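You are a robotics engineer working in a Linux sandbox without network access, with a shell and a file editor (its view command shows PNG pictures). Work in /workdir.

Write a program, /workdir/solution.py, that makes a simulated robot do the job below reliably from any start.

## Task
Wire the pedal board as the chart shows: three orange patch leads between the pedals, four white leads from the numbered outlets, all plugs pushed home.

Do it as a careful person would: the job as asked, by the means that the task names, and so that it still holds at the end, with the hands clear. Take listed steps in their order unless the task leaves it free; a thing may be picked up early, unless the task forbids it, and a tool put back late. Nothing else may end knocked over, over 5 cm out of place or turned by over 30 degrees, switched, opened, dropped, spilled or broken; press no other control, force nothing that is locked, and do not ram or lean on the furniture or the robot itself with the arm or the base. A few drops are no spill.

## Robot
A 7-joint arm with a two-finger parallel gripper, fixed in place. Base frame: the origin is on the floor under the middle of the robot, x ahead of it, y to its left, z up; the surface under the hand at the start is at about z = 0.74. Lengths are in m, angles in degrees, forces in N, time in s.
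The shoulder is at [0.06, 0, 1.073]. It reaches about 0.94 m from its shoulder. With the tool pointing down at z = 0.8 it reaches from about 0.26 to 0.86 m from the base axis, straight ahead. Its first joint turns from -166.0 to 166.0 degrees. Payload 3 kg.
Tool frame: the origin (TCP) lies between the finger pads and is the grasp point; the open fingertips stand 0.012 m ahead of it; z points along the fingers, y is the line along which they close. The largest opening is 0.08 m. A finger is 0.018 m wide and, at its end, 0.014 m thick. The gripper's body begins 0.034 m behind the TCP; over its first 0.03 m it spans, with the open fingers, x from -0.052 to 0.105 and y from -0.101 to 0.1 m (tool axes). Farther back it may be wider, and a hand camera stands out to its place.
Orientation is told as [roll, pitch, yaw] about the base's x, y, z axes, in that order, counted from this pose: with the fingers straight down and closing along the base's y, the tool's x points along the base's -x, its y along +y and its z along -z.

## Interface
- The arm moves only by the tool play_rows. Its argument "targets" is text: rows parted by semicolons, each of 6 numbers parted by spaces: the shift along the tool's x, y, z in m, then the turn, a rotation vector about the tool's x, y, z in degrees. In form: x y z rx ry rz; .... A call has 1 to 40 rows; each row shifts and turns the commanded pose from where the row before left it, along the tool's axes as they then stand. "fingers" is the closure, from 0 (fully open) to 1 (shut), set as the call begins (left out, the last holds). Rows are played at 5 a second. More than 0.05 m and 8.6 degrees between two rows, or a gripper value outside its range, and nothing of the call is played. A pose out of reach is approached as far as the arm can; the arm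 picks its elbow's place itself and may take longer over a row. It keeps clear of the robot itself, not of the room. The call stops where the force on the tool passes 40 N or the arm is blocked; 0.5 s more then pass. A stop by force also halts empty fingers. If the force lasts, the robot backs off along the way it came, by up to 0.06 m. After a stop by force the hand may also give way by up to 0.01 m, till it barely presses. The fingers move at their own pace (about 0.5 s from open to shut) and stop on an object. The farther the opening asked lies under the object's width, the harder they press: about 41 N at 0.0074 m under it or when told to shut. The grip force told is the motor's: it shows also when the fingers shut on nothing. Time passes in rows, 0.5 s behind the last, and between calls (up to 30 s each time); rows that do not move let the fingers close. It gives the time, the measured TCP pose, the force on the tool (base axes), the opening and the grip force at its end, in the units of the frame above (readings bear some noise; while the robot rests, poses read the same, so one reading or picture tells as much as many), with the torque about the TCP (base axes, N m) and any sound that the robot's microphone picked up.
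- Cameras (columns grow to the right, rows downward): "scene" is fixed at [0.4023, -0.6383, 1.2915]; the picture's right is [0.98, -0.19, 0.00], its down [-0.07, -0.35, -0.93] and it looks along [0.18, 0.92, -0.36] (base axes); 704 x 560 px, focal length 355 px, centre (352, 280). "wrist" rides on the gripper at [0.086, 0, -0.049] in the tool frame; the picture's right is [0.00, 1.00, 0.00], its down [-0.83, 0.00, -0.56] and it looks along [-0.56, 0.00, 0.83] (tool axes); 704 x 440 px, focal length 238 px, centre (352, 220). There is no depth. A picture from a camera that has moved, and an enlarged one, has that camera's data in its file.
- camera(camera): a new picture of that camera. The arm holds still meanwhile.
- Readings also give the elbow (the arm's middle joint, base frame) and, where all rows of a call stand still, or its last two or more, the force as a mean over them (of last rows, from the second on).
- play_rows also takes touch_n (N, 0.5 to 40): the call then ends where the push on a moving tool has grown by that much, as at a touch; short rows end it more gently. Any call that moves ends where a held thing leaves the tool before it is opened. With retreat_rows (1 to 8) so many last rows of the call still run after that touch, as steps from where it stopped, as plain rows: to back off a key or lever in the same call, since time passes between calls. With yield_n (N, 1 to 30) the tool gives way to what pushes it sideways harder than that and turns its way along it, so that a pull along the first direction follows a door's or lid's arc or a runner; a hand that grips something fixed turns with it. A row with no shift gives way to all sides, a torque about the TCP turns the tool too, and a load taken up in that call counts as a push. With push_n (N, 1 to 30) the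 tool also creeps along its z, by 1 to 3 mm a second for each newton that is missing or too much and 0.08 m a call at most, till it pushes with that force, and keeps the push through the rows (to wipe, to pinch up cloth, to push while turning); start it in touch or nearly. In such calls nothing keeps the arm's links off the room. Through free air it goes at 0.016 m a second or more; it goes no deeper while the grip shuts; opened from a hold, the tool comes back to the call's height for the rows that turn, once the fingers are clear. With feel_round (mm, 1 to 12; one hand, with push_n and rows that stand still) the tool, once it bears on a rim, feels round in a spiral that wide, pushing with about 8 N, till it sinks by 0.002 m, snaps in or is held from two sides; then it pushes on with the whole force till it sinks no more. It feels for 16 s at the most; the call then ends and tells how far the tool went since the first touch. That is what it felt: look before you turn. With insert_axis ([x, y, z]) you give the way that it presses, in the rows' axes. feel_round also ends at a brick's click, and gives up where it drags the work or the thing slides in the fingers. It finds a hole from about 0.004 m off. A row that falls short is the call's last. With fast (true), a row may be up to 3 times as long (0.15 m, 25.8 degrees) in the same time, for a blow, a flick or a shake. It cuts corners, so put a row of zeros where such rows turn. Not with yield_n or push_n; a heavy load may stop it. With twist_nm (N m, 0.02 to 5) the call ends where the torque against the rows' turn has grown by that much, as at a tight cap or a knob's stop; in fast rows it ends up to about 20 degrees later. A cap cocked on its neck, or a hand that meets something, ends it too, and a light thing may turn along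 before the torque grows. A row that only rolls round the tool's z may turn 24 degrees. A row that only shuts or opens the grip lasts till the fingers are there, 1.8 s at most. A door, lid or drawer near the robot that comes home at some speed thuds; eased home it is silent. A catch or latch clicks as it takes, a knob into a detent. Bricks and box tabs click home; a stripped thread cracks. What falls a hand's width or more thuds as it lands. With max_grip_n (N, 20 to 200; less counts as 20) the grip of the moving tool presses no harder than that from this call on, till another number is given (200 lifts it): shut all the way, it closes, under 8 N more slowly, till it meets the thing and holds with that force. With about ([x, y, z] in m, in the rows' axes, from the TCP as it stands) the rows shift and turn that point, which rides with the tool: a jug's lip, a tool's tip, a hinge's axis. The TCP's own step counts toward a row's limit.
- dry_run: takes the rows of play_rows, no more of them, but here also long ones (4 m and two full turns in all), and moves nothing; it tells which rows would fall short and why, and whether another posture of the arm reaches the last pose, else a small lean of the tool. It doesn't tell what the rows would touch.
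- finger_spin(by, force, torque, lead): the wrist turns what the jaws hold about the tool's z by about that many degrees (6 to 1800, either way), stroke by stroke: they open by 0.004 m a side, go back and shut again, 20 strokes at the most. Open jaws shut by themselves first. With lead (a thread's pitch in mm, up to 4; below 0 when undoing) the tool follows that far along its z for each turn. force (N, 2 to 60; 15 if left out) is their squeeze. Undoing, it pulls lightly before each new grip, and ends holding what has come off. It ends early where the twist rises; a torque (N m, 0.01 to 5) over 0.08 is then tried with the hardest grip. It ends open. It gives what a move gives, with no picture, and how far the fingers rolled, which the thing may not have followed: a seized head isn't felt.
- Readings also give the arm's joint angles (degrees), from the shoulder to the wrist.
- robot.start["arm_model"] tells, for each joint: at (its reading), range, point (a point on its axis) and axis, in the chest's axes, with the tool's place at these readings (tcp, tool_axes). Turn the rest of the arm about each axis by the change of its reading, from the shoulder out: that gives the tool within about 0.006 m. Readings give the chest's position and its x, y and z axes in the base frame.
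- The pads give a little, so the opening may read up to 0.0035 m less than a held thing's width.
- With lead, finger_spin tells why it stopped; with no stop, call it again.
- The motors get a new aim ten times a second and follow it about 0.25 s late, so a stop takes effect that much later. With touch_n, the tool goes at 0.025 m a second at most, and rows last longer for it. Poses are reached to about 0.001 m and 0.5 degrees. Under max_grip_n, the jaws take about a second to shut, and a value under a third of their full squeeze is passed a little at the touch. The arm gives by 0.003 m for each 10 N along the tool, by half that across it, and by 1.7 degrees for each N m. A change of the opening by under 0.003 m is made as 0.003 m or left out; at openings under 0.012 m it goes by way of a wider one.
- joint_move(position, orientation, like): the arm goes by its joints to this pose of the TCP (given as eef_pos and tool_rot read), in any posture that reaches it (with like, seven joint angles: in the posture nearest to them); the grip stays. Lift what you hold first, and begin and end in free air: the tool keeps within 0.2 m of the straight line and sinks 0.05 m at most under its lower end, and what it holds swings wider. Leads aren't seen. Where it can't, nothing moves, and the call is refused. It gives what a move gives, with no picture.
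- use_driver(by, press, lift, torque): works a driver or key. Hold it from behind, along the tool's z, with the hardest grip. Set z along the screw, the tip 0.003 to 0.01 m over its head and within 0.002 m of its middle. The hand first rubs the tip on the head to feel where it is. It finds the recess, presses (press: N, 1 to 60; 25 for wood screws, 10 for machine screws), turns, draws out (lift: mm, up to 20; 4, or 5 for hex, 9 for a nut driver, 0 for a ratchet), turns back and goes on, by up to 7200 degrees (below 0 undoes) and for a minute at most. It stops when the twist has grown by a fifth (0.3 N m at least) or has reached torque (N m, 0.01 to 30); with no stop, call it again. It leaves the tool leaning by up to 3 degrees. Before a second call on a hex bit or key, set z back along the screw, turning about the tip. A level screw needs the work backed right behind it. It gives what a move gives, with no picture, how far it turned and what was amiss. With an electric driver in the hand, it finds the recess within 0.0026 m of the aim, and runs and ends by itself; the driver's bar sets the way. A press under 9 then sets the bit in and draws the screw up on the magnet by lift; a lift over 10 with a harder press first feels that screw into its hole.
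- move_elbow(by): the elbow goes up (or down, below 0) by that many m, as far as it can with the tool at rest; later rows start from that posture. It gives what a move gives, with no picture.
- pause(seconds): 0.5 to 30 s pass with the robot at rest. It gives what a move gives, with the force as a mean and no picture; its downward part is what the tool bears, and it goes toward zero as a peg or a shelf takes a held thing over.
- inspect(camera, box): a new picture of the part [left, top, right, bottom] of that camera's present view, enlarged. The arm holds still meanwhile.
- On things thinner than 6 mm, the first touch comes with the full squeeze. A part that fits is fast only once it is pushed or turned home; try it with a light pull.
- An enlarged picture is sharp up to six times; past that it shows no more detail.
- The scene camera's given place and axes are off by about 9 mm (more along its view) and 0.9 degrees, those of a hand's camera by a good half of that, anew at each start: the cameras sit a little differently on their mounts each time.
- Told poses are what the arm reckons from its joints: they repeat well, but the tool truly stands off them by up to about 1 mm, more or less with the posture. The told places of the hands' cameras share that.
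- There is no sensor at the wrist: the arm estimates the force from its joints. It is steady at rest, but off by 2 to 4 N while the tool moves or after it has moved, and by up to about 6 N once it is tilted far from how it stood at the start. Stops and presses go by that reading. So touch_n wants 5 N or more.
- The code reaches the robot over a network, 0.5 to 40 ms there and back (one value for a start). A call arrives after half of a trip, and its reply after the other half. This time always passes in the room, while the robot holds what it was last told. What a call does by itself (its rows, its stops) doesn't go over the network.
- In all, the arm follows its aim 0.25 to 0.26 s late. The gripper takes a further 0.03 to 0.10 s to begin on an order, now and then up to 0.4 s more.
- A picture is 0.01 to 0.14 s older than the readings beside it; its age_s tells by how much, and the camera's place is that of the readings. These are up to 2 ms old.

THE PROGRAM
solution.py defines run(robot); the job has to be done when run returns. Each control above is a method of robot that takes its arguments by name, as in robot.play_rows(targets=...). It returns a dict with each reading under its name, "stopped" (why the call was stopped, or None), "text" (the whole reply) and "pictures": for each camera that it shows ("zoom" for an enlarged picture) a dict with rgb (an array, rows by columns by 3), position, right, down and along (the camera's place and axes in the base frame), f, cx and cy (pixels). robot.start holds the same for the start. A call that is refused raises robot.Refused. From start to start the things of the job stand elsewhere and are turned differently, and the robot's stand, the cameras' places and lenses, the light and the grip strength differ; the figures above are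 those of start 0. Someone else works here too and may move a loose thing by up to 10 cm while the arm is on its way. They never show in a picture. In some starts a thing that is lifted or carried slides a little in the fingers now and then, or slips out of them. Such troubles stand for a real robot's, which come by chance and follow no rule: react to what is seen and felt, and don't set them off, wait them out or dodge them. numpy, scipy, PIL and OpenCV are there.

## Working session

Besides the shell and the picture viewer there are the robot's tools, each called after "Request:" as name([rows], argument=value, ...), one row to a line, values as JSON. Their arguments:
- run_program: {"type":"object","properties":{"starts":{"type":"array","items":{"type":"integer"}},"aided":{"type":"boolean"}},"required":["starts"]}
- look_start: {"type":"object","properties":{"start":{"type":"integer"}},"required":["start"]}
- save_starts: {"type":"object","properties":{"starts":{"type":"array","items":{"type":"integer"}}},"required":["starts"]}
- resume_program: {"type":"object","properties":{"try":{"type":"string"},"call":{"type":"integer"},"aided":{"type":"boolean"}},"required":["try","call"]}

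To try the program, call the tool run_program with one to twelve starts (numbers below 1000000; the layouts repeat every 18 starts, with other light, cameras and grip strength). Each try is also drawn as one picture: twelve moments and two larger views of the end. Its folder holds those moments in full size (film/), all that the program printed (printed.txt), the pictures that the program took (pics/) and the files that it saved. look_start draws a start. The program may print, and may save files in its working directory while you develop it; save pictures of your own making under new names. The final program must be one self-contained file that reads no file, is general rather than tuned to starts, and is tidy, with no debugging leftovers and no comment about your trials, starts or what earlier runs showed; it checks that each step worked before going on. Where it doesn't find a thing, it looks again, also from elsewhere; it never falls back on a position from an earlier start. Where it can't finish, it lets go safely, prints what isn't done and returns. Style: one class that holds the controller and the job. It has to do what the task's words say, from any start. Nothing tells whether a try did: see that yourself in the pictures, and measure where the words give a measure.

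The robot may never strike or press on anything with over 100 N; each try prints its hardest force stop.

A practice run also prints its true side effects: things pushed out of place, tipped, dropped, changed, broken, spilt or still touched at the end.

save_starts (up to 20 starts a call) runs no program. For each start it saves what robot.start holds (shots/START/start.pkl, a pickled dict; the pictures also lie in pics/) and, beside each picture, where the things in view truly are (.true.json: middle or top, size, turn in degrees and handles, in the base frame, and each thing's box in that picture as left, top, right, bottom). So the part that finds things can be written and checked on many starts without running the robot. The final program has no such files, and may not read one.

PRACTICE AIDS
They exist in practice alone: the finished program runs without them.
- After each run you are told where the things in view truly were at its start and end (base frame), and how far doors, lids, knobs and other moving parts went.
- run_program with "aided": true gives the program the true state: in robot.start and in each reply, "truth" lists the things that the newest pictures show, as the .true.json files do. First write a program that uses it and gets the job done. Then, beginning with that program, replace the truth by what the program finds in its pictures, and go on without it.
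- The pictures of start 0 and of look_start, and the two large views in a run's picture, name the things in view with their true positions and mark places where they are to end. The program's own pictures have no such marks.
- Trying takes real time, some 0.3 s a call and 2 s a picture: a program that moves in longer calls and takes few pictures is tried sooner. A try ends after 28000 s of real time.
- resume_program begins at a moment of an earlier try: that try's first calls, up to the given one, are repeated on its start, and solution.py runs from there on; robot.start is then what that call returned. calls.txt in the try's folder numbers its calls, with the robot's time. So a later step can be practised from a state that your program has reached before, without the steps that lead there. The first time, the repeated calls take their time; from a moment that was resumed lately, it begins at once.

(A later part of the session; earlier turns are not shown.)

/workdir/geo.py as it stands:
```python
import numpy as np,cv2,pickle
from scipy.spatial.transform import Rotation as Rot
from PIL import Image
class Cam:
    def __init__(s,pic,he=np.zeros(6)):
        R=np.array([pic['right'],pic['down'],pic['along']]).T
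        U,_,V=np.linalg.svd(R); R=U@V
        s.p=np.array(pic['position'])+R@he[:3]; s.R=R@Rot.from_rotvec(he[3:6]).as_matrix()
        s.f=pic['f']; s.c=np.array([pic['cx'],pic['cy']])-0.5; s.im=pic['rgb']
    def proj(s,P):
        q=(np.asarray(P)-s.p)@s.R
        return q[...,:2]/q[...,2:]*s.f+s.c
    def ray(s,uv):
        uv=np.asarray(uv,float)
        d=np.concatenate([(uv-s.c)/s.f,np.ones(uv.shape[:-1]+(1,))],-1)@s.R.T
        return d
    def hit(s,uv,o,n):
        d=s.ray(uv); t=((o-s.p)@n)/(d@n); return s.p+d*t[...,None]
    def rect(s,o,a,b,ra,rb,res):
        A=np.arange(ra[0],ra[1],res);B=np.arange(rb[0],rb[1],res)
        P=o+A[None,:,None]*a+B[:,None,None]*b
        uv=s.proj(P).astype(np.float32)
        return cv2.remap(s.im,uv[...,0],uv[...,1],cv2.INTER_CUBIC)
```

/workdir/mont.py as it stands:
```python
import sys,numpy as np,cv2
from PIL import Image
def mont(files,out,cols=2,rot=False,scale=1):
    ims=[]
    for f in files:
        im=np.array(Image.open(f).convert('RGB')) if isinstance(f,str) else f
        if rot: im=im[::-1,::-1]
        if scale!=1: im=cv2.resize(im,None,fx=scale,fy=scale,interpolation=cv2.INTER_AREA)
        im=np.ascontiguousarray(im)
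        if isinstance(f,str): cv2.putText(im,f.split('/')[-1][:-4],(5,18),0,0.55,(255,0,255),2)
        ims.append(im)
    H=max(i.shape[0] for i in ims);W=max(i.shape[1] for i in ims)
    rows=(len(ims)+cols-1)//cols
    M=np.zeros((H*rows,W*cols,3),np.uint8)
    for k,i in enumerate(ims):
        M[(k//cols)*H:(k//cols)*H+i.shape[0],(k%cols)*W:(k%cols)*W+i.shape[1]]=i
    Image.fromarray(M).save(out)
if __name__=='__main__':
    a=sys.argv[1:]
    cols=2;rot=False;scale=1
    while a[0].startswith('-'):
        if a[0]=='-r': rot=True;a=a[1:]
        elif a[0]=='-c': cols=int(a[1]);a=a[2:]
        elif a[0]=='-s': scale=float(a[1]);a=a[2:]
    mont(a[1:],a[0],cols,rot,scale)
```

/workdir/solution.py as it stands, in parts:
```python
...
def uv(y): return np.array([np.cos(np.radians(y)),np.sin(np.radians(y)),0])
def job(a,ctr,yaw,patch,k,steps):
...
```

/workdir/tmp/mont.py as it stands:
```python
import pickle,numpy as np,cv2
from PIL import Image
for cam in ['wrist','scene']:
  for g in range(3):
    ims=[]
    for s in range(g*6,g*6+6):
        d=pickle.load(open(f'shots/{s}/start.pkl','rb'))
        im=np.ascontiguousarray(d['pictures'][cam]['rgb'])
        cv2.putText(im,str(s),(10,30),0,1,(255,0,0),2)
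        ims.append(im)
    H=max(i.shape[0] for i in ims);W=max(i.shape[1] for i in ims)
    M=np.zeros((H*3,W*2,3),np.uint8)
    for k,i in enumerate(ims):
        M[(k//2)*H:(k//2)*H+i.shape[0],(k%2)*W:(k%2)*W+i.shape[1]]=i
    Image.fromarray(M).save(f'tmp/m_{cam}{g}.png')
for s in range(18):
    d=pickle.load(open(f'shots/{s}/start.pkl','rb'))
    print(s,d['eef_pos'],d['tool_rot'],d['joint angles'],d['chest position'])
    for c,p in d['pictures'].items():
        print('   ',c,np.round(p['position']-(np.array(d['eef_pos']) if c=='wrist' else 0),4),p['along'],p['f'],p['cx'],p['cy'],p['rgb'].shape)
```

View /workdir/tmp/b.png

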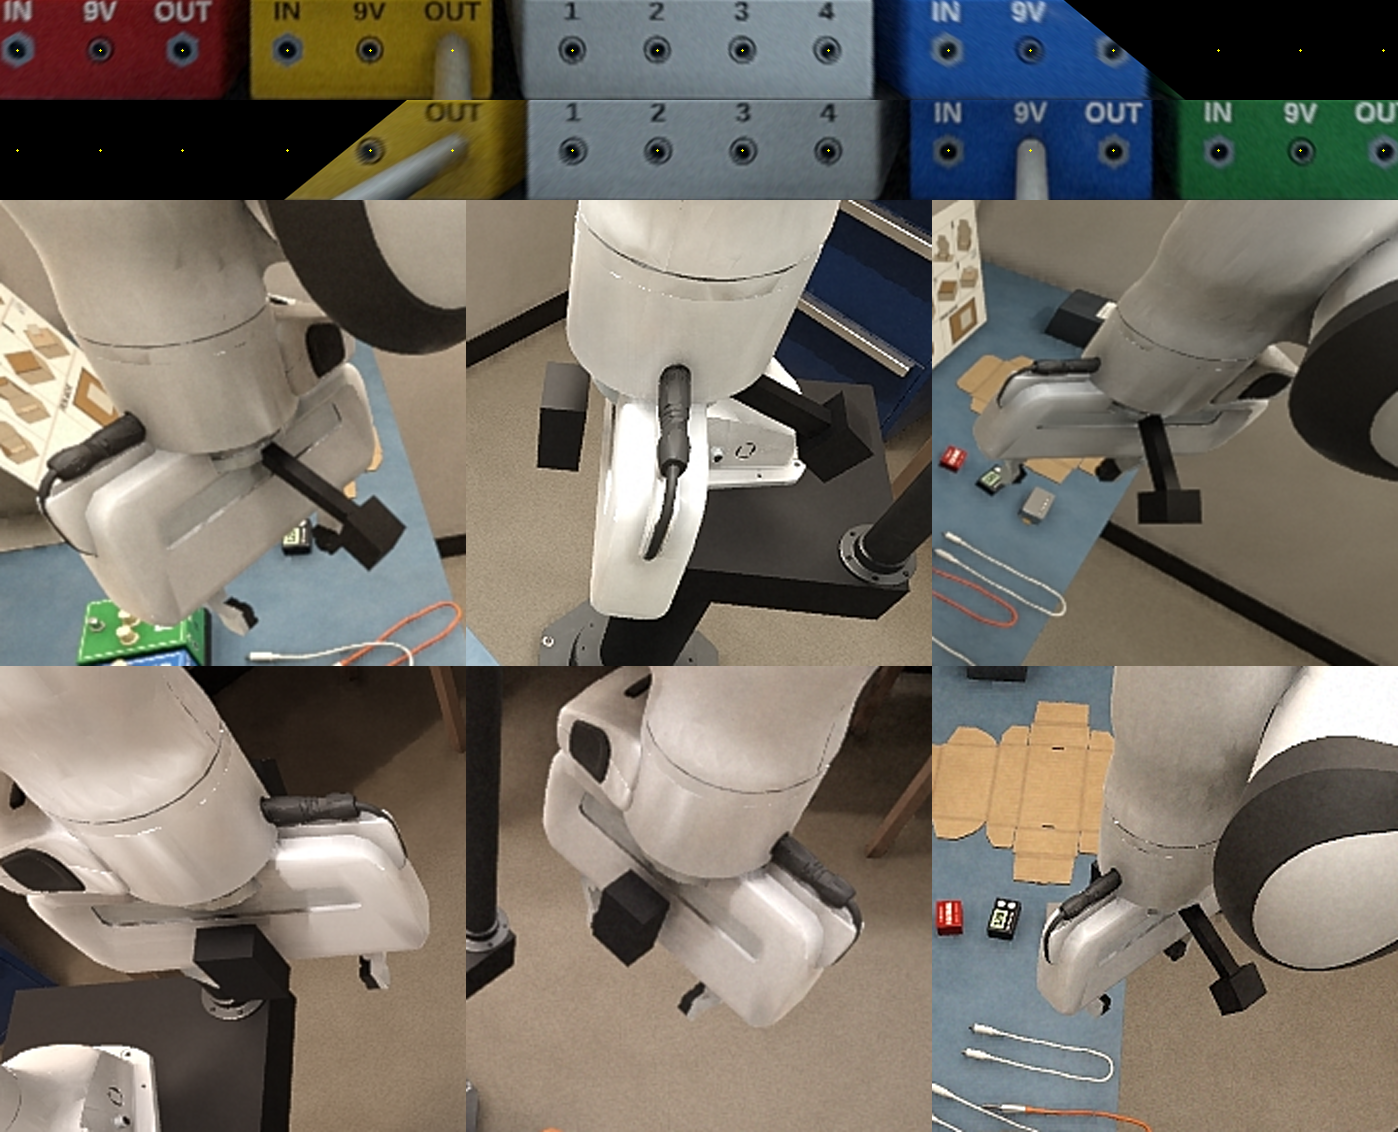

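```bash
cd /workdir; cat > tmp/coarse.py <<'E'
import sys,time; sys.path.insert(0,'/workdir')
from geo import *
from mont import mont
def colour_maps(im):
    im=cv2.GaussianBlur(im,(0,0),0.8).astype(np.float32)
    flat=im.reshape(-1,3); lum=flat.mean(1); sat=(flat.max(1)-flat.min(1))/(flat.max(1)+1)
    m=(lum>np.percentile(lum,60))&(flat.max(1)<250)&(sat<0.45)
    w=np.median(flat[m]/lum[m,None],0)
    im=im/w
    r,g,b=np.moveaxis(im+6,2,0)
    s=lambda x,a,b:np.clip((x-a)/(b-a),0,1)
    red=s(r/np.maximum(g,b),1.6,2.2)*s(b/g,0.6,0.8)
    yel=s(np.minimum(r,g*1.25)/b,1.7,2.3)*s(g/r,.62,.72)
    blu=s(b/r,1.9,2.6)*s(b/g,1.3,1.5)
    grn=s(g/np.maximum(r,b),1.2,1.45)
    return np.dstack([red,yel,blu,grn])
res=0.005
out=[];B={}
for s in range(18):
    d=pickle.load(open(f'shots/{s}/start.pkl','rb'))
    t0=time.time()
    xs=np.arange(-1.0,1.1,res);ys=np.arange(-1.05,1.05,res)
    G=np.dstack([*np.meshgrid(xs,ys),np.full((len(ys),len(xs)),0.80)])
    acc=[]
    for cam in ('wrist','scene'):
        c=Cam(d['pictures'][cam]); M=colour_maps(c.im)
        q=(G-c.p)@c.R; z=np.maximum(q[...,2:],1e-3); uv=(q[...,:2]/z*c.f+c.c).astype(np.float32)
        acc.append(cv2.remap(M.astype(np.float32),uv[...,0],uv[...,1],cv2.INTER_LINEAR))
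    A=np.maximum(*acc); A=cv2.GaussianBlur(A,(0,0),0.028/res)
    best=[]
    for yaw in np.arange(0,360,3):
        t=np.array([np.cos(np.radians(yaw)),np.sin(np.radians(yaw))]);n=np.array([-t[1],t[0]])
        sc=1
        for k,o in enumerate((-.24,-.132,.132,.24)):
            sh=(t*o+n*0.05)/res
            sc=sc*(0.03+cv2.warpAffine(A[...,k],np.array([[1,0,-sh[0]],[0,1,-sh[1]]]),A.shape[1::-1]))
        y,x=np.unravel_index(sc.argmax(),sc.shape); best.append((sc[y,x]**.25,xs[x],ys[y],yaw))
    b=max(best); B[s]=b
    t=np.array([np.cos(np.radians(b[3])),np.sin(np.radians(b[3]))])
    rr=[np.hypot(*(np.array(b[1:3])+t*o-[0.06,0])) for o in (-.24,0,.24)]
    print(s,np.round(b,3),'r',np.round(rr,3),'%.1f'%(time.time()-t0))
    im=np.ascontiguousarray(d['pictures']['wrist']['rgb']); c=Cam(d['pictures']['wrist'])
    for o in (-.273,-.24,-.132,0,.132,.24,.273):
        cv2.circle(im,tuple(int(v) for v in c.proj(np.r_[np.array(b[1:3])+t*o,0.783])),4,(255,0,255),-1)
    out.append(im[100:420,200:704])
mont(out,'tmp/b.png',4,scale=0.7)
pickle.dump(B,open('tmp/boards.pkl','wb'))
E
python3 tmp/coarse.py
```

```text
0 [  0.794   0.435   0.45  315.   ] r [0.653 0.586 0.613] 1.5
1 [  0.69   0.34   0.61 318.  ] r [0.777 0.671 0.642] 1.4
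2 [  0.764   0.415   0.65  318.   ] r [0.83  0.741 0.724] 1.6
3 [  0.775   0.415   0.46  309.   ] r [0.678 0.581 0.575] 1.1
4 [  0.745   0.375   0.515 318.   ] r [0.689 0.604 0.607] 1.4
5 [  0.823   0.515   0.585 318.   ] r [0.795 0.741 0.762] 1.3
6 [  0.786   0.46    0.59  318.   ] r [0.783 0.713 0.72 ] 1.3
7 [8.54e-01 7.25e-01 4.50e-02 2.70e+02] r [0.723 0.667 0.693] 1.4
8 [  0.738   0.385   0.52  315.   ] r [0.707 0.613 0.606] 1.5
9 [  0.665   0.465   0.58  312.   ] r [0.797 0.707 0.694] 1.4
10 [  0.799   0.575   0.53  318.   ] r [0.768 0.739 0.786] 1.2
11 [  0.743   0.53    0.465 321.   ] r [0.678 0.661 0.728] 1.4
12 [  0.851   0.46    0.57  312.   ] r [0.786 0.696 0.684] 1.4
13 [  0.76    0.405   0.54  315.   ] r [0.731 0.641 0.634] 1.4
14 [  0.722   0.43    0.68  315.   ] r [0.873 0.774 0.743] 1.4
15 [  0.768   0.35    0.605 312.   ] r [0.794 0.671 0.621] 1.3
16 [  0.765   0.385   0.585 315.   ] r [0.771 0.669 0.646] 1.2
17 [  0.724   0.555   0.52  309.   ] r [0.786 0.718 0.727] 1.0
```

View /workdir/tmp/b.png

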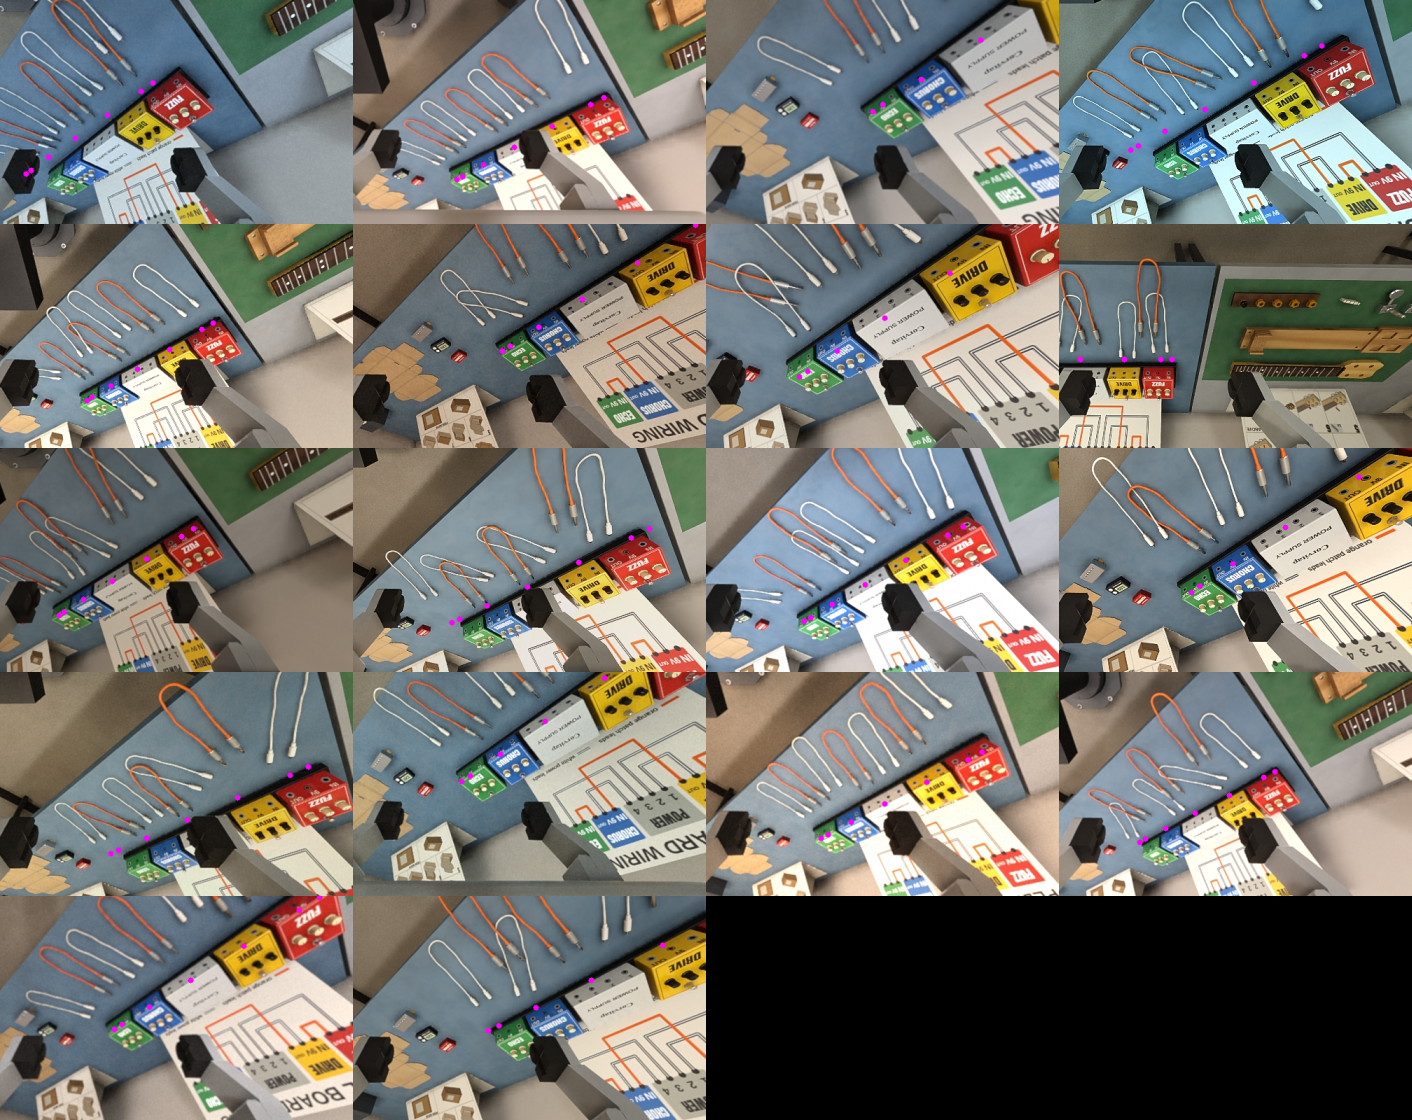

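```bash
cd /workdir; mkdir -p src; cat > src/00_head.py <<'E'
"""Wire the pedal board as its chart shows.

The sockets serve as a target to place the board and to calibrate the wrist camera.  All later work is
done in the board's frame: its origin is on the bench under the middle of the row of sockets, x runs to
the right along that row, y into the board and z up.  A heading of 0 points at the board.
"""
import itertools
from types import SimpleNamespace as Record

import cv2
import numpy as np
from scipy.optimize import least_squares
from scipy.spatial.transform import Rotation

UP = np.array([0.0, 0.0, 1.0])
INTO = np.array([0.0, 1.0, 0.0])
ALONG = np.array([1.0, 0.0, 0.0])

# The board (m).
BENCH_Z = 0.74
SOCKET_Z = 0.0432
PEDAL_TOP = 0.0665
BOARD_HALF = 0.31
PEDAL_X = (-0.240, -0.132, 0.132, 0.240)
SOCKET_X = np.array([-273, -240, -207, -165, -132, -99, -51, -17, 17, 51, 99, 132, 165, 207, 240, 273]) / 1000
SOCKET_NAMES = ("FUZZ IN", "FUZZ 9V", "FUZZ OUT", "DRIVE IN", "DRIVE 9V", "DRIVE OUT", "outlet 1", "outlet 2",
                "outlet 3", "outlet 4", "CHORUS IN", "CHORUS 9V", "CHORUS OUT", "ECHO IN", "ECHO 9V", "ECHO OUT")
SOCKET_KINDS = tuple("patch" if name.endswith(("IN", "OUT")) else "power" for name in SOCKET_NAMES)
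SOCKETS = np.column_stack([SOCKET_X, np.zeros(16), np.full(16, SOCKET_Z)])

# The arm (m).
CAMERA_AT = np.array([0.086, 0.0, -0.049])
FINGER_AHEAD = 0.012
FINGER_HALF_WIDTH = 0.009
FINGER_THICK = 0.014
FULL_OPENING = 0.08
TOOL_DOWN = np.diag([-1.0, 1.0, -1.0])


def turn(axes, angles):
    return Rotation.from_euler(axes, angles, degrees=True).as_matrix()


def attitude(heading=0.0, lean=0.0, roll=0.0):
    """Tool axes in the board's frame: the camera trails the heading; lean points the fingers ahead."""
    return turn("ZYX", [heading, roll, lean]) @ turn("z", 90) @ TOOL_DOWN


def direction(heading):
    angle = np.radians(heading)
    return np.stack([-np.sin(angle), np.cos(angle), np.zeros_like(angle)], -1)


def wrap(angle):
    return (angle + 180) % 360 - 180


def ramp(value, low, high):
    return np.clip((value - low) / (high - low), 0, 1)


def project(view, points):
    """Pixels of points in a view; what lies behind the camera lands far outside the picture."""
    local = (np.asarray(points) - view.at) @ view.axes
    depth = local[..., 2:]
    return np.where(depth > 0.01, local[..., :2] / np.maximum(depth, 0.01) * view.f + view.centre, -1e4)


def cast(view, pixels, point, normal):
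    """Where the rays of pixels meet a plane."""
    pixels = np.asarray(pixels, float)
    rays = np.concatenate([(pixels - view.centre) / view.f, np.ones(pixels.shape[:-1] + (1,))], -1) @ view.axes.T
    return view.at + rays * (((point - view.at) @ normal) / (rays @ normal))[..., None]


def sample(image, pixels, outside=0):
    """Values of an image at fractional pixels of any shape."""
    flat = np.asarray(pixels, np.float32).reshape(-1, 2)
    count = len(flat)
    flat = np.pad(flat, ((0, -count % 1024), (0, 0))).reshape(-1, 1024, 2)
    values = cv2.remap(image, flat, None, cv2.INTER_LINEAR, borderValue=(outside,) * 4)
    return values.reshape((-1,) + image.shape[2:])[:count].reshape(np.shape(pixels)[:-1] + image.shape[2:])


def rectify(view, image, corner, across, down, size, outside=0):
    """A view's image laid on a plane: pixel (column, row) is at corner + column * across + row * down."""
    lens = np.array([[view.f, 0, view.centre[0]], [0, view.f, view.centre[1]], [0, 0, 1]])
    plane = lens @ view.axes.T @ np.column_stack([across, down, corner - view.at])
    flat = cv2.warpPerspective(image, plane, size, flags=cv2.INTER_LINEAR | cv2.WARP_INVERSE_MAP,
                               borderValue=(outside,) * 4)
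    depth = plane[2, 0] * np.arange(size[0]) + plane[2, 1] * np.arange(size[1])[:, None] + plane[2, 2]
    flat[depth < 0.01] = outside
    return flat


def peak(scores):
    """Fractional (column, row) and height of the maximum of a map; None if it lies on the rim."""
    row, column = np.unravel_index(scores.argmax(), scores.shape)
    if not (0 < row < scores.shape[0] - 1 and 0 < column < scores.shape[1] - 1):
        return None
    offsets = [0.5 * (a - c) / min(a - 2 * b + c, -1e-9)
               for a, b, c in (scores[row, column - 1:column + 2], scores[row - 1:row + 2, column])]
    return np.array([column, row]) + offsets, scores[row, column]


E
cat > src/10_arm.py <<'E'
class PedalBoardJob:
    """Holds the controller, the perception and the job."""

    def __init__(self, robot):
        self.robot = robot
        self.reading = robot.start
        self.board = np.array([0.0, 0.0, BENCH_Z, 0.0])
        self.mount = np.zeros(6)
        self.aim = self.measured_in_base()
        self.shoulder = np.array(robot.start["chest position"]) + robot.start["arm_model"]["point"][0]

    # ------------------------------------------------------------------ moving

    def to_board(self, position, axes, board=None):
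        board = self.board if board is None else board
        spin = turn("z", board[3])
        return (position - board[:3]) @ spin, spin.T @ axes

    def measured_in_base(self):
        return np.array(self.reading["eef_pos"]), turn("xyz", self.reading["tool_rot"]) @ TOOL_DOWN

    def pose(self):
        return self.to_board(*self.measured_in_base())

    def aimed(self):
        return self.to_board(*self.aim)

    def force(self):
        return np.array(self.reading["contact_force"]) @ turn("z", self.board[3])

    def rows_through(self, poses, step):
        position, axes = self.aimed()
        rows = []
        for goal, goal_axes in poses:
            spin = Rotation.from_matrix(axes.T @ goal_axes).as_rotvec()
            count = int(max(np.linalg.norm(goal - position) / step, np.degrees(np.linalg.norm(spin)) / 8.4)) + 1
            for _ in range(count):
                rows.append(np.r_[(goal - position) @ axes / count, np.degrees(spin) / count])
                axes = axes @ Rotation.from_rotvec(spin / count).as_matrix()
            position = goal
        return rows

    def play(self, rows, goal, opening=None, **options):
        """Plays rows that end at the goal pose and tells whether they ran through."""
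        if opening is not None:
            options["fingers"] = float(np.clip(1 - opening / FULL_OPENING, 0, 1))
        for first in range(0, len(rows), 40):
            text = "; ".join(" ".join(f"{value:.6f}" for value in row) for row in rows[first:first + 40])
            self.reading = self.robot.play_rows(targets=text, **options)
            if self.reading["stopped"]:
                break
        spin = turn("z", self.board[3])
        self.aim = spin @ goal[0] + self.board[:3], spin @ goal[1]
        if self.reading["stopped"] or "commanded pose is now" in self.reading["text"]:
            self.aim = self.measured_in_base()
        return not self.reading["stopped"]

    def move(self, *poses, step=0.048, rest=0, **options):
        return self.play(self.rows_through(poses, step) + [np.zeros(6)] * rest, poses[-1], **options)

    def set_opening(self, opening):
        return self.play([np.zeros(6)], self.aimed(), opening=opening)

    # ------------------------------------------------------------------ pictures

    def view_of(self, picture, board=None, mount=None):
        """A picture with its camera's place in the board's frame, set right by the mount's calibration."""
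        mount = self.mount if mount is None else mount
        told = Rotation.from_matrix(np.column_stack([picture["right"], picture["down"], picture["along"]]))
        at, axes = self.to_board(picture["position"] + told.apply(mount[:3]),
                                 (told * Rotation.from_rotvec(mount[3:])).as_matrix(), board)
        return Record(rgb=np.ascontiguousarray(picture["rgb"]), at=at, axes=axes, f=picture["f"],
                      centre=np.array([picture["cx"], picture["cy"]]) - 0.5, picture=picture)

    def shoot(self, box=None):
        if box is None:
            return self.view_of(self.robot.camera(camera="wrist")["pictures"]["wrist"])
        return self.view_of(self.robot.inspect(camera="wrist", box=[int(v) for v in box])["pictures"]["zoom"])

E
cat > src/20_board.py <<'E'
    # ------------------------------------------------------------------ finding the board

    @staticmethod
    def pedal_colours(rgb):
        """How red, yellow, blue and green each pixel is, with the picture's colour cast taken out."""
        image = cv2.GaussianBlur(rgb, (0, 0), 0.8).astype(np.float32)
        pixels = image[::4, ::4].reshape(-1, 3)
        light, top = pixels.mean(1), pixels.max(1)
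        pale = (light > np.percentile(light, 60)) & (top < 250) & (pixels.min(1) > 0.55 * top)
        if pale.sum() > 50:
            image /= np.median(pixels[pale] / light[pale, None], 0)
        r, g, b = cv2.split(image + 6)
        return cv2.merge([ramp(r / np.maximum(g, b), 1.6, 2.2) * ramp(b / g, 0.6, 0.8),
                          ramp(np.minimum(r, 1.25 * g) / b, 1.7, 2.3) * ramp(g / r, 0.62, 0.72),
                          ramp(b / r, 1.9, 2.6) * ramp(b / g, 1.3, 1.5),
                          ramp(g / np.maximum(r, b), 1.2, 1.45)])

    def place_by_colours(self, views, reach, spins, cell):
        """Moves the board's frame to the best row of red, yellow, blue and green; returns the match, 0 to 1."""
        side = int(2 * reach / cell)
        corner = np.array([-reach, -reach, PEDAL_TOP - 0.007])
        colours = np.max([rectify(view, self.pedal_colours(view.rgb), corner, cell * ALONG, cell * INTO, (side, side))
                          for view in views], 0)
        colours = cv2.split(cv2.GaussianBlur(colours, (0, 0), 0.028 / cell) + np.float32(0.03))
        best = (-1.0,)
        for spin in spins:
            match = 1.0
            for colour, x in zip(colours, PEDAL_X):
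                shift = turn("z", spin) @ [x, 0.048, 0] / cell
                match = match * cv2.warpAffine(colour, np.array([[1, 0, -shift[0]], [0, 1, -shift[1]]]), (side, side))
            row, column = np.unravel_index(match.argmax(), match.shape)
            best = max(best, (match[row, column] ** 0.25, column * cell - reach, row * cell - reach, spin))
        if best[0] > 0.4:
            self.shift_board(best[1], best[2], 0, best[3])
        return best[0]

    def shift_board(self, x, y, z, spin):
        self.board = self.board + np.r_[turn("z", self.board[3]) @ [x, y, z], spin]

    @staticmethod
    def socket_match(face, kind, cell, blur):
        """Correlation of a rectified face with the rings of a socket, for each pixel as the middle."""
        half = int(0.0052 / cell)
        radius = np.hypot(*np.mgrid[-2 * half:2 * half + 1, -2 * half:2 * half + 1]) * cell
        if kind == "patch":
            rings = np.select([radius < 0.0033, radius < 0.0062], [0.1, 1.0], 0.5)
        else:
            rings = np.select([radius < 0.0029, radius < 0.0042, radius < 0.0056], [0.1, 1.0, 0.1], 0.7)
        rings = cv2.GaussianBlur(rings.astype(np.float32), (0, 0), blur / cell)[half:-half, half:-half]
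        disc = (radius[half:-half, half:-half] <= 0.0052).astype(np.float32)
        rings = (rings - np.average(rings, weights=disc)) * disc
        grey = face.min(2).astype(np.float32)
        mean = cv2.filter2D(grey, -1, disc / disc.sum())
        spread = np.maximum(cv2.filter2D(grey * grey, -1, disc / disc.sum()) - mean * mean, 0) + 9
        return cv2.filter2D(grey, -1, rings / np.linalg.norm(rings)) / np.sqrt(spread * disc.sum())

    def place_by_sockets(self, view):
        """Moves the board's frame to where the whole row of sockets fits a view; returns the mean match."""
        cell, corner = 0.0006, np.array([-0.33, 0, SOCKET_Z + 0.05])
        face = rectify(view, view.rgb, corner, cell * ALONG, -cell * UP, (1100, 166))
        maps = {kind: cv2.dilate(self.socket_match(face, kind, cell, 0.0009), np.ones((3, 3)))
                for kind in ("patch", "power")}
        best = (-1.0,)
        y, z, x = np.meshgrid(np.arange(-0.03, 0.031, 0.002), np.arange(-0.008, 0.009, 0.004),
                              np.arange(-0.016, 0.017, 0.001))
        shifts = np.column_stack([x.ravel(), y.ravel(), z.ravel()])
        for spin in np.arange(-5, 5.1, 0.4):
            match = 0
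            for socket, kind in zip(SOCKETS @ turn("z", spin).T, SOCKET_KINDS):
                rays = socket + shifts - view.at
                spots = view.at - corner - rays * (view.at[1] / rays[:, 1:2])
                match = match + sample(maps[kind], spots[:, [0, 2]] * [1 / cell, -1 / cell]) / 16
            best = max(best, (match.max(), *shifts[match.argmax()], spin))
        if best[0] > 0.45:
            self.shift_board(*best[1:])
        return best[0]

    def spot_socket(self, view, index, within):
        """The pixel of an empty socket's middle, if it shows within that distance of where it is expected."""
        pixel = project(view, SOCKETS[index])
        grain = np.linalg.norm(SOCKETS[index] - view.at) / view.f
        if grain > 0.0017 or (pixel < 12).any() or (pixel > np.array(view.rgb.shape[1::-1]) - 12).any():
            return None
        cell = 0.00025
        rim, half = int(0.0055 / cell), int((within + 0.0055) / cell)
        corner = SOCKETS[index] + half * cell * (UP - ALONG)
        face = rectify(view, view.rgb, corner, cell * ALONG, -cell * UP, (2 * half + 1,) * 2)
        found = peak(self.socket_match(face, SOCKET_KINDS[index], cell, 0.0003 + 0.4 * grain)[rim:-rim, rim:-rim])
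        if found is None or found[1] < 0.62:
            return None
        column, row = (found[0] + rim) * cell
        return project(view, corner + column * ALONG - row * UP)

    def adjust(self, pictures, within):
        """Fits the board's place and the camera's mount to the sockets; returns their number and the misfit."""
        sightings = []
        for picture in pictures:
            view = self.view_of(picture)
            spots = {index: self.spot_socket(view, index, within) for index in range(16)}
            spots = {index: pixel for index, pixel in spots.items() if pixel is not None}
            if spots:
                sightings.append((picture, SOCKETS[list(spots)], np.array(list(spots.values()))))
        count = sum(len(points) for _, points, _ in sightings)
        if count < 6:
            return count, np.inf

        def misfit(values):
            parts = [(project(self.view_of(picture, values[:4], values[4:]), points) - pixels).ravel()
                     * 240 / picture["f"] for picture, points, pixels in sightings]
            priors = np.r_[(values[2] - BENCH_Z) / 0.004, values[4:7] / 0.006, values[7:] / 0.01]
            return np.concatenate(parts + [0.15 * priors])

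        fit = least_squares(misfit, np.r_[self.board, self.mount], loss="soft_l1", f_scale=0.3,
                            x_scale=[0.001] * 3 + [0.1] + [0.001] * 6, max_nfev=30)
        self.board, self.mount = fit.x[:4], fit.x[4:]
        return count, np.median(np.abs(fit.fun[:2 * count]))

    def spot_board(self):
        """Places the board roughly by its colours, looking about with the hand until they show."""
        pictures = self.robot.start["pictures"]
        position, axes = self.aimed()
        for swing in (None, 25, -25, 50, -50, -75, -100):
            if swing is not None:
                spin = turn("z", swing)
                self.move((spin @ position * [1, 1, 0] + 0.36 * UP, spin @ axes))
                pictures = {name: self.robot.camera(camera=name)["pictures"][name] for name in ("wrist", "scene")}
            if self.place_by_colours([self.view_of(p) for p in pictures.values()], 1.1, range(0, 360, 4), 0.008) > 0.4:
                return True
        return False

    def survey_board(self):
        """Places the board exactly and calibrates the camera from views that are turned against each other."""
        if not self.spot_board():
            return False
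        for back, height in ((0.19, 0.19), (0.17, 0.17), (0.21, 0.21), (0.15, 0.16)):
            self.move((np.array([0, -back, height]), attitude(0, 15)), rest=1, opening=FULL_OPENING)
            picture = self.shoot().picture
            self.place_by_colours([self.view_of(picture)], 0.5, np.arange(-15, 15.1, 1), 0.004)
            if self.place_by_sockets(self.view_of(picture)) > 0.45 and self.adjust([picture], 0.003)[1] < 0.4:
                break
        else:
            return False
        pictures = [picture]
        for x, y, z, heading, lean, roll in ((-0.07, -0.11, 0.12, -32, 14, -10), (0, -0.09, 0.17, 0, -18, 0),
                                             (0.07, -0.11, 0.12, 32, 14, 10), (0, -0.12, 0.12, 0, 0, 0)):
            self.move((np.array([x, y, z]), attitude(heading, lean, roll)), rest=2)
            pictures.append(self.shoot_at(SOCKETS[7:9].mean(0), 1.7).picture)
            self.adjust(pictures, 0.007)
        count, misfit = self.adjust(pictures, 0.002)
        return count >= 20 and misfit < 0.3

    def shoot_at(self, point, zoom):
        """An enlarged picture round a point."""
        lens = self.robot.start["pictures"]["wrist"]
        size = np.array(lens["rgb"].shape[1::-1])
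        view = self.hand_view(*self.pose())
        half = size / zoom / 2
        middle = np.clip(project(view, point), half, size - half)
        return self.shoot(np.r_[middle - half, middle + half].round())

    def hand_view(self, position, axes):
        """The wrist camera's whole view, without a picture, for a pose of the tool."""
        lens = self.robot.start["pictures"]["wrist"]
        told = turn("y", -34.2) @ turn("z", 90)
        return Record(at=position + axes @ (CAMERA_AT + told @ self.mount[:3]), f=lens["f"],
                      axes=axes @ told @ Rotation.from_rotvec(self.mount[3:]).as_matrix(),
                      centre=np.array([lens["cx"], lens["cy"]]) - 0.5)

E
cat > build.sh <<'E'
#!/bin/bash
cd /workdir; cat src/[0-9]*.py > core.py; python3 -c "import core"
E
chmod +x build.sh; ./build.sh
cat > devjob.py <<'E'
import sys,time,pickle,json; sys.path.insert(0,'/workdir')
from core import *
import core
np.set_printoptions(precision=2,suppress=True,linewidth=200)
SKIP=('time','eef_pos','tool_rot','contact_force','moment','finger_gap','grip_force','joint angles','elbow','chest position','chest axes','mean force',"joints allow a turn about the tool's z of",'stops so far')
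class Dev(PedalBoardJob):
    def __init__(s,robot):
        super().__init__(robot); s.log=[]; s.t0=time.time(); s.f=open('log.txt','w'); s.nshot=0
    def say(s,*a):
        print(*a,file=s.f,flush=True)
    def play(s,rows,goal,opening=None,**o):
        t=time.time(); ok=super().play(rows,goal,opening=opening,**o); r=s.reading
        p,R=s.pose()
        extra=[l for l in r['text'].split('\n') if l.split(':')[0] not in SKIP]
        import inspect
        who=[f.function for f in inspect.stack(0)[1:4] if f.function not in('move','set_opening','play')][0]
        s.say('  [%s] t %.1f rows %d'%(who,r['time'],len(rows)),'at',p*1e3,'err',(p-goal[0])*1e3,np.degrees(Rotation.from_matrix(R@goal[1].T).as_rotvec()),'F',s.force().round(1),'gap %.1f'%(r['finger_gap']*1e3),'q4 %.0f'%r['joint angles'][3],o or '',extra or '','real %.0f/%.0f'%(time.time()-t,time.time()-s.t0))
        return ok
    def shoot(s,box=None):
        v=super().shoot(box)
        import inspect
        who=[f.function for f in inspect.stack(0)[1:4] if f.function not in('shoot_at',)][0]
        rec=dict(picture=v.picture,who=who,board=s.board.copy(),mount=s.mount.copy(),reading={k:x for k,x in s.reading.items() if k not in('pictures','truth')},
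                 state=pickle.dumps({k:x for k,x in s.__dict__.items() if k in getattr(s,'KEEP',())}))
        pickle.dump(rec,open('s%03d.pkl'%s.nshot,'wb')); s.say('  shot',s.nshot,who); s.nshot+=1
        return v
    def adjust(s,pictures,within):
        t=time.process_time(); r=super().adjust(pictures,within); s.say('adjust',r,'board',s.board*[1e3,1e3,1e3,1],'mount',s.mount[:3]*1e3,np.degrees(s.mount[3:]),'cpu %.2f'%(time.process_time()-t)); return r
    def place_by_colours(s,*a):
        t=time.process_time(); r=super().place_by_colours(*a); s.say('colours %.2f'%r,s.board*[1e3,1e3,1e3,1],'cpu %.2f'%(time.process_time()-t)); return r
    def place_by_sockets(s,*a):
        t=time.process_time(); r=super().place_by_sockets(*a); s.say('sockets %.2f'%r,s.board*[1e3,1e3,1e3,1],'cpu %.2f'%(time.process_time()-t)); return r
E
cat > tmp/t1.py <<'E'
import sys; sys.path.insert(0,'/workdir')
from devjob import *
d=pickle.load(open('/workdir/shots/0/start.pkl','rb'))
j=Dev(Record(start=d)); j.f=sys.stdout
print(j.spot_board())
v=j.hand_view(*j.pose()); w=j.view_of(d['pictures']['wrist']); print(v.at-w.at,(v.axes-w.axes)*1000)
O=pickle.load(open('/workdir/runs/004_start0/out.pkl','rb'))
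p=O[2]['pic']
j.place_by_colours([j.view_of(p)],0.5,np.arange(-15,15.1,1),0.004)
j.place_by_sockets(j.view_of(p)); ps=[p]; j.adjust(ps,0.003)
for i in (9,11,13,15,19):
    ps.append(O[i]['pic']); j.adjust(ps,0.007)
j.adjust(ps,0.002)
print(attitude(0,15)[:,2],attitude(0,0,10)[:,2],attitude(30)[:,0],direction(30))
E
cd tmp; python3 t1.py
```

```text
colours 0.80 [436. 452. 740. 316.] cpu 0.57
True
[-0.  0.  0.] [[ 0.22  0.08  0.25]
 [ 0.21 -0.08 -0.27]
 [-0.24 -0.   -0.  ]]
colours 0.65 [407.03 491.1  740.   317.  ] cpu 0.20
sockets 0.29 [407.03 491.1  740.   317.  ] cpu 0.44
adjust (0, inf) board [407.03 491.1  740.   317.  ] mount [0. 0. 0.] [0. 0. 0.] cpu 0.10
adjust (0, inf) board [407.03 491.1  740.   317.  ] mount [0. 0. 0.] [0. 0. 0.] cpu 0.20
adjust (0, inf) board [407.03 491.1  740.   317.  ] mount [0. 0. 0.] [0. 0. 0.] cpu 0.26
adjust (0, inf) board [407.03 491.1  740.   317.  ] mount [0. 0. 0.] [0. 0. 0.] cpu 0.32
adjust (0, inf) board [407.03 491.1  740.   317.  ] mount [0. 0. 0.] [0. 0. 0.] cpu 0.40
adjust (0, inf) board [407.03 491.1  740.   317.  ] mount [0. 0. 0.] [0. 0. 0.] cpu 0.47
adjust (0, inf) board [407.03 491.1  740.   317.  ] mount [0. 0. 0.] [0. 0. 0.] cpu 0.29
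[ 0.    0.26 -0.97] [-0.17  0.   -0.98] [ 0.5  -0.87  0.  ] [-0.5   0.87  0.  ]
```

```bash
cd /workdir; sed -i 's/corner = np.array(\[-reach, -reach, PEDAL_TOP - 0.007\])/corner = np.array([-reach, -reach, SOCKET_Z])/; s/\[x, 0.048, 0\]/[x, 0.042, 0]/' src/20_board.py; ./build.sh; cd tmp; python3 t1.py; cat > t2.py <<'E'
import sys; sys.path.insert(0,'/workdir')
from devjob import *
for s in range(18):
    d=pickle.load(open(f'/workdir/shots/{s}/start.pkl','rb'))
    j=Dev(Record(start=d)); j.f=sys.stdout; print(s,end=' ');j.spot_board()
E
python3 t2.py
```

```text
colours 0.84 [444. 492. 740. 316.] cpu 0.59
True
[-0.  0.  0.] [[ 0.22  0.08  0.25]
 [ 0.21 -0.08 -0.27]
 [-0.24 -0.   -0.  ]]
colours 0.70 [429.71 500.24 740.   318.  ] cpu 0.17
sockets 0.76 [443.09 515.1  744.   319.4 ] cpu 0.43
adjust (15, np.float64(0.024862391061432093)) board [440.98 515.83 741.   319.14] mount [-0.   -1.71  1.47] [0.09 0.27 0.31] cpu 0.19
adjust (23, np.float64(0.04505106380805381)) board [438.37 513.59 741.16 318.5 ] mount [ 2.85 -4.07 -0.94] [-0.03 -0.21  0.74] cpu 0.31
adjust (29, np.float64(0.03562928927232343)) board [438.59 513.46 742.24 318.56] mount [ 2.39 -3.42 -1.59] [-0.07 -0.17  0.71] cpu 0.37
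adjust (37, np.float64(0.08930710683200802)) board [438.82 513.64 741.04 318.82] mount [ 1.19 -4.81 -0.68] [-0.17  0.05  0.54] cpu 0.49
adjust (44, np.float64(0.1041039224935012)) board [438.54 513.42 740.27 318.78] mount [ 1.23 -5.36 -0.44] [-0.11  0.04  0.55] cpu 0.56
adjust (54, np.float64(0.09395681360228011)) board [438.48 513.41 740.02 318.77] mount [ 1.3  -5.5  -0.33] [-0.09  0.03  0.55] cpu 0.60
adjust (54, np.float64(0.0954814457623499)) board [438.48 513.41 740.02 318.77] mount [ 1.31 -5.5  -0.33] [-0.09  0.03  0.55] cpu 0.43
[ 0.    0.26 -0.97] [-0.17  0.   -0.98] [ 0.5  -0.87  0.  ] [-0.5   0.87  0.  ]
0 colours 0.84 [444. 492. 740. 316.] cpu 0.52
1 colours 0.77 [364. 628. 740. 312.] cpu 0.59
2 colours 0.73 [420. 660. 740. 320.] cpu 0.60
3 colours 0.83 [428. 492. 740. 312.] cpu 0.60
4 colours 0.78 [364. 508. 740. 312.] cpu 0.61
5 colours 0.78 [532. 604. 740. 320.] cpu 0.61
6 colours 0.80 [460. 588. 740. 316.] cpu 0.58
7 colours 0.87 [756.  44. 740. 268.] cpu 0.50
8 colours 0.82 [404. 524. 740. 312.] cpu 0.50
9 colours 0.75 [500. 588. 740. 316.] cpu 0.51
10 colours 0.81 [564. 524. 740. 312.] cpu 0.54
11 colours 0.82 [540. 468. 740. 320.] cpu 0.49
12 colours 0.88 [484. 596. 740. 316.] cpu 0.57
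13 colours 0.75 [420. 556. 740. 316.] cpu 0.52
14 colours 0.77 [444. 684. 740. 316.] cpu 0.45
15 colours 0.81 [372. 612. 740. 312.] cpu 0.46
16 colours 0.77 [396. 596. 740. 316.] cpu 0.53
17 colours 0.75 [580. 532. 740. 312.] cpu 0.49
```

```bash
cd /workdir; cat > solution.py <<'E'
import sys; sys.path.insert(0,'/workdir')
from devjob import *
def run(robot):
    j=Dev(robot)
    print(j.survey_board(), j.board, j.mount*1e3)
    j.move((np.array([0,-0.13,0.25]),attitude(0,-15)),rest=1)
    j.shoot(); j.shoot_at(np.array([-.15,-.15,0]),1.7); j.shoot_at(np.array([.15,-.15,0]),1.7)
    j.move((np.array([0,-0.13,0.25]),attitude(0,5)),opening=0.012,rest=1)
    j.shoot(); j.shoot_at(j.pose()[0],4)
    j.move((np.array([0,-0.10,0.17]),attitude(0,20)),opening=0.08,rest=1)
    j.shoot_at(np.array([0,0.2,0.13]),2)
    for lean,roll in ((0,0),(8,0),(8,8),(15,10)):
        rows=j.rows_through([(np.array([-.24,-.015,0.05]),attitude(0,lean,roll))],0.048)
        j.say(lean,roll,robot.dry_run(targets="; ".join(" ".join(f"{v:.6f}" for v in r) for r in rows))['text'])
    print(time.time()-j.t0)
E
```

```text
(no output)
```

Request:
run_program(starts=[14,8,10,6], aided=true)

```text
start 14: the program ran to its end; ended at 18 s after 23 calls; force stops 0; side effects: none; picture: runs/006_start14/film.png
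truly, at the start (base frame, m): power lead middle [0.076, 0.646, 0.742]; power plug middle [0.128, 0.753, 0.745], turned 150.0 degrees; power plug middle [0.153, 0.722, 0.745], turned 145.0 degrees; patch lead middle [0.145, 0.618, 0.743]; patch plug middle [0.212, 0.72, 0.746], turned 139.0 degrees; patch plug middle [0.242, 0.695, 0.746], turned 137.0 degrees; power lead middle [0.222, 0.598, 0.742]; power plug middle [0.296, 0.685, 0.745], turned 129.0 degrees; power plug middle [0.322, 0.653, 0.745], turned 129.0 degrees; patch lead middle [0.264, 0.529, 0.743]; patch plug middle [0.349, 0.618, 0.746], turned 127.0 degrees; patch plug middle [0.375, 0.584, 0.746], turned 127.0 degrees; power lead middle [0.29, 0.45, 0.742]; power plug middle [0.372, 0.53, 0.745], turned 123.0 degrees; power plug middle [0.395, 0.495, 0.745], turned 123.0 degrees; patch lead middle [0.361, 0.38, 0.743]
truly, at the end (base frame, m): power lead middle [0.076, 0.646, 0.742]; power plug middle [0.128, 0.753, 0.745], turned 150.0 degrees; power plug middle [0.153, 0.722, 0.745], turned 145.0 degrees; patch lead middle [0.145, 0.618, 0.743]; patch plug middle [0.212, 0.72, 0.746], turned 139.0 degrees; patch plug middle [0.242, 0.695, 0.746], turned 137.0 degrees; power lead middle [0.222, 0.598, 0.742]; power plug middle [0.296, 0.685, 0.745], turned 129.0 degrees; power plug middle [0.322, 0.653, 0.745], turned 129.0 degrees; patch lead middle [0.264, 0.529, 0.743]; patch plug middle [0.349, 0.618, 0.746], turned 127.0 degrees; patch plug middle [0.375, 0.584, 0.746], turned 127.0 degrees; power lead middle [0.29, 0.45, 0.742]; power plug middle [0.372, 0.53, 0.745], turned 123.0 degrees; power plug middle [0.395, 0.495, 0.745], turned 123.0 degrees; patch lead middle [0.361, 0.38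, 0.743]
True [  0.41   0.66   0.74 314.  ] [-3.31  0.3   0.22  2.75 -1.33 -1.52]
71.60484790802002

start 8: the program ran to its end; ended at 18 s after 23 calls; force stops 0; side effects: none; picture: runs/006_start8/film.png
truly, at the start (base frame, m): power lead middle [0.035, 0.504, 0.742]; power plug middle [0.089, 0.605, 0.745], turned 142.0 degrees; power plug middle [0.121, 0.579, 0.745], turned 142.0 degrees; patch lead middle [0.059, 0.462, 0.745]; patch plug middle [0.155, 0.538, 0.746], turned 121.0 degrees; patch plug middle [0.174, 0.505, 0.746], turned 119.0 degrees; power lead middle [0.237, 0.415, 0.742]; power plug middle [0.275, 0.522, 0.745], turned 150.0 degrees; power plug middle [0.311, 0.502, 0.745], turned 150.0 degrees; patch lead middle [0.203, 0.333, 0.744]; patch plug middle [0.288, 0.423, 0.746], turned 130.0 degrees; patch plug middle [0.312, 0.391, 0.746], turned 127.0 degrees; power lead middle [0.3, 0.345, 0.742]; power plug middle [0.385, 0.425, 0.745], turned 115.0 degrees; power plug middle [0.403, 0.387, 0.745], turned 115.0 degrees; patch lead middle [0.382, 0.228, 0.743]
truly, at the end (base frame, m): power lead middle [0.035, 0.504, 0.742]; power plug middle [0.089, 0.605, 0.745], turned 142.0 degrees; power plug middle [0.121, 0.579, 0.745], turned 142.0 degrees; patch lead middle [0.059, 0.462, 0.745]; patch plug middle [0.155, 0.538, 0.746], turned 121.0 degrees; patch plug middle [0.174, 0.505, 0.746], turned 119.0 degrees; power lead middle [0.237, 0.415, 0.742]; power plug middle [0.275, 0.522, 0.745], turned 150.0 degrees; power plug middle [0.311, 0.502, 0.745], turned 150.0 degrees; patch lead middle [0.203, 0.333, 0.744]; patch plug middle [0.288, 0.423, 0.746], turned 130.0 degrees; patch plug middle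 [0.312, 0.391, 0.746], turned 127.0 degrees; power lead middle [0.3, 0.345, 0.742]; power plug middle [0.385, 0.425, 0.745], turned 115.0 degrees; power plug middle [0.403, 0.387, 0.745], turned 115.0 degrees; patch lead middle [0.382, 0.228, 0.743]
True [  0.38   0.51   0.74 312.37] [ 1.39  2.23 -4.79  2.79 -1.2  -2.33]
72.23223686218262

start 10: the program ran to its end; ended at 18 s after 23 calls; force stops 0; side effects: none; picture: runs/006_start10/film.png
truly, at the start (base frame, m): power lead middle [0.26, 0.603, 0.742]; power plug middle [0.333, 0.691, 0.745], turned 129.0 degrees; power plug middle [0.36, 0.659, 0.745], turned 129.0 degrees; patch lead middle [0.271, 0.48, 0.743]; patch plug middle [0.338, 0.584, 0.746], turned 138.0 degrees; patch plug middle [0.369, 0.556, 0.746], turned 138.0 degrees; power lead middle [0.39, 0.425, 0.742]; power plug middle [0.434, 0.53, 0.745], turned 146.0 degrees; power plug middle [0.469, 0.507, 0.745], turned 146.0 degrees; patch lead middle [0.404, 0.342, 0.744]; patch plug middle [0.464, 0.449, 0.746], turned 141.0 degrees; patch plug middle [0.497, 0.424, 0.746], turned 139.0 degrees; power lead middle [0.469, 0.397, 0.742]; power plug middle [0.517, 0.501, 0.745], turned 144.0 degrees; power plug middle [0.551, 0.476, 0.745], turned 144.0 degrees; patch lead middle [0.553, 0.278, 0.743]
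truly, at the end (base frame, m): power lead middle [0.26, 0.603, 0.742]; power plug middle [0.333, 0.691, 0.745], turned 129.0 degrees; power plug middle [0.36, 0.659, 0.745], turned 129.0 degrees; patch lead middle [0.271, 0.48, 0.743]; patch plug middle [0.338, 0.584, 0.746], turned 138.0 degrees; patch plug middle [0.369, 0.556, 0.746], turned 138.0 degrees; power lead middle [0.39, 0.425, 0.742]; power plug middle [0.434, 0.53, 0.745], turned 146.0 degrees; power plug middle [0.469, 0.507, 0.745], turned 146.0 degrees; patch lead middle [0.404, 0.342, 0.744]; patch plug middle [0.464, 0.449, 0.746], turned 141.0 degrees; patch plug middle [0.497, 0.424, 0.746], turned 139.0 degrees; power lead middle [0.469, 0.397, 0.742]; power plug middle [0.517, 0.501, 0.745], turned 144.0 degrees; power plug middle [0.551, 0.476, 0.745], turned 144.0 degrees; patch lead middle [0.553, 0.278, 0.743]
True [  0.56   0.53   0.74 316.27] [ 0.04  5.01  6.09 10.1   6.91 -0.18]
69.8728289604187

start 6: the program ran to its end; ended at 18 s after 23 calls; force stops 0; side effects: none; picture: runs/006_start6/film.png
truly, at the start (base frame, m): power lead middle [0.087, 0.583, 0.742]; power plug middle [0.106, 0.695, 0.745], turned 157.0 degrees; power plug middle [0.145, 0.68, 0.745], turned 156.0 degrees; patch lead middle [0.123, 0.578, 0.746]; patch plug middle [0.204, 0.672, 0.746], turned 131.0 degrees; patch plug middle [0.229, 0.64, 0.746], turned 129.0 degrees; power lead middle [0.242, 0.526, 0.742]; power plug middle [0.277, 0.635, 0.745], turned 151.0 degrees; power plug middle [0.314, 0.615, 0.745], turned 151.0 degrees; patch lead middle [0.238, 0.454, 0.745]; patch plug middle [0.322, 0.544, 0.747], turned 131.0 degrees; patch plug middle [0.345, 0.513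, 0.746], turned 127.0 degrees; power lead middle [0.302, 0.384, 0.742]; power plug middle [0.368, 0.476, 0.745], turned 134.0 degrees; power plug middle [0.397, 0.446, 0.745], turned 134.0 degrees; patch lead middle [0.396, 0.265, 0.743]
truly, at the end (base frame, m): power lead middle [0.087, 0.583, 0.742]; power plug middle [0.106, 0.695, 0.745], turned 157.0 degrees; power plug middle [0.145, 0.68, 0.745], turned 156.0 degrees; patch lead middle [0.123, 0.578, 0.746]; patch plug middle [0.204, 0.672, 0.746], turned 131.0 degrees; patch plug middle [0.229, 0.64, 0.746], turned 129.0 degrees; power lead middle [0.242, 0.526, 0.742]; power plug middle [0.277, 0.635, 0.745], turned 151.0 degrees; power plug middle [0.314, 0.615, 0.745], turned 151.0 degrees; patch lead middle [0.238, 0.454, 0.745]; patch plug middle [0.322, 0.544, 0.747], turned 131.0 degrees; patch plug middle [0.345, 0.513, 0.746], turned 127.0 degrees; power lead middle [0.302, 0.384, 0.742]; power plug middle [0.368, 0.476, 0.745], turned 134.0 degrees; power plug middle [0.397, 0.446, 0.745], turned 134.0 degrees; patch lead middle [0.396, 0.265, 0.743]
True [  0.43   0.58   0.74 314.73] [ 0.83  3.05  1.5  -2.65 -4.53 -1.95]
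69.43627524375916
```

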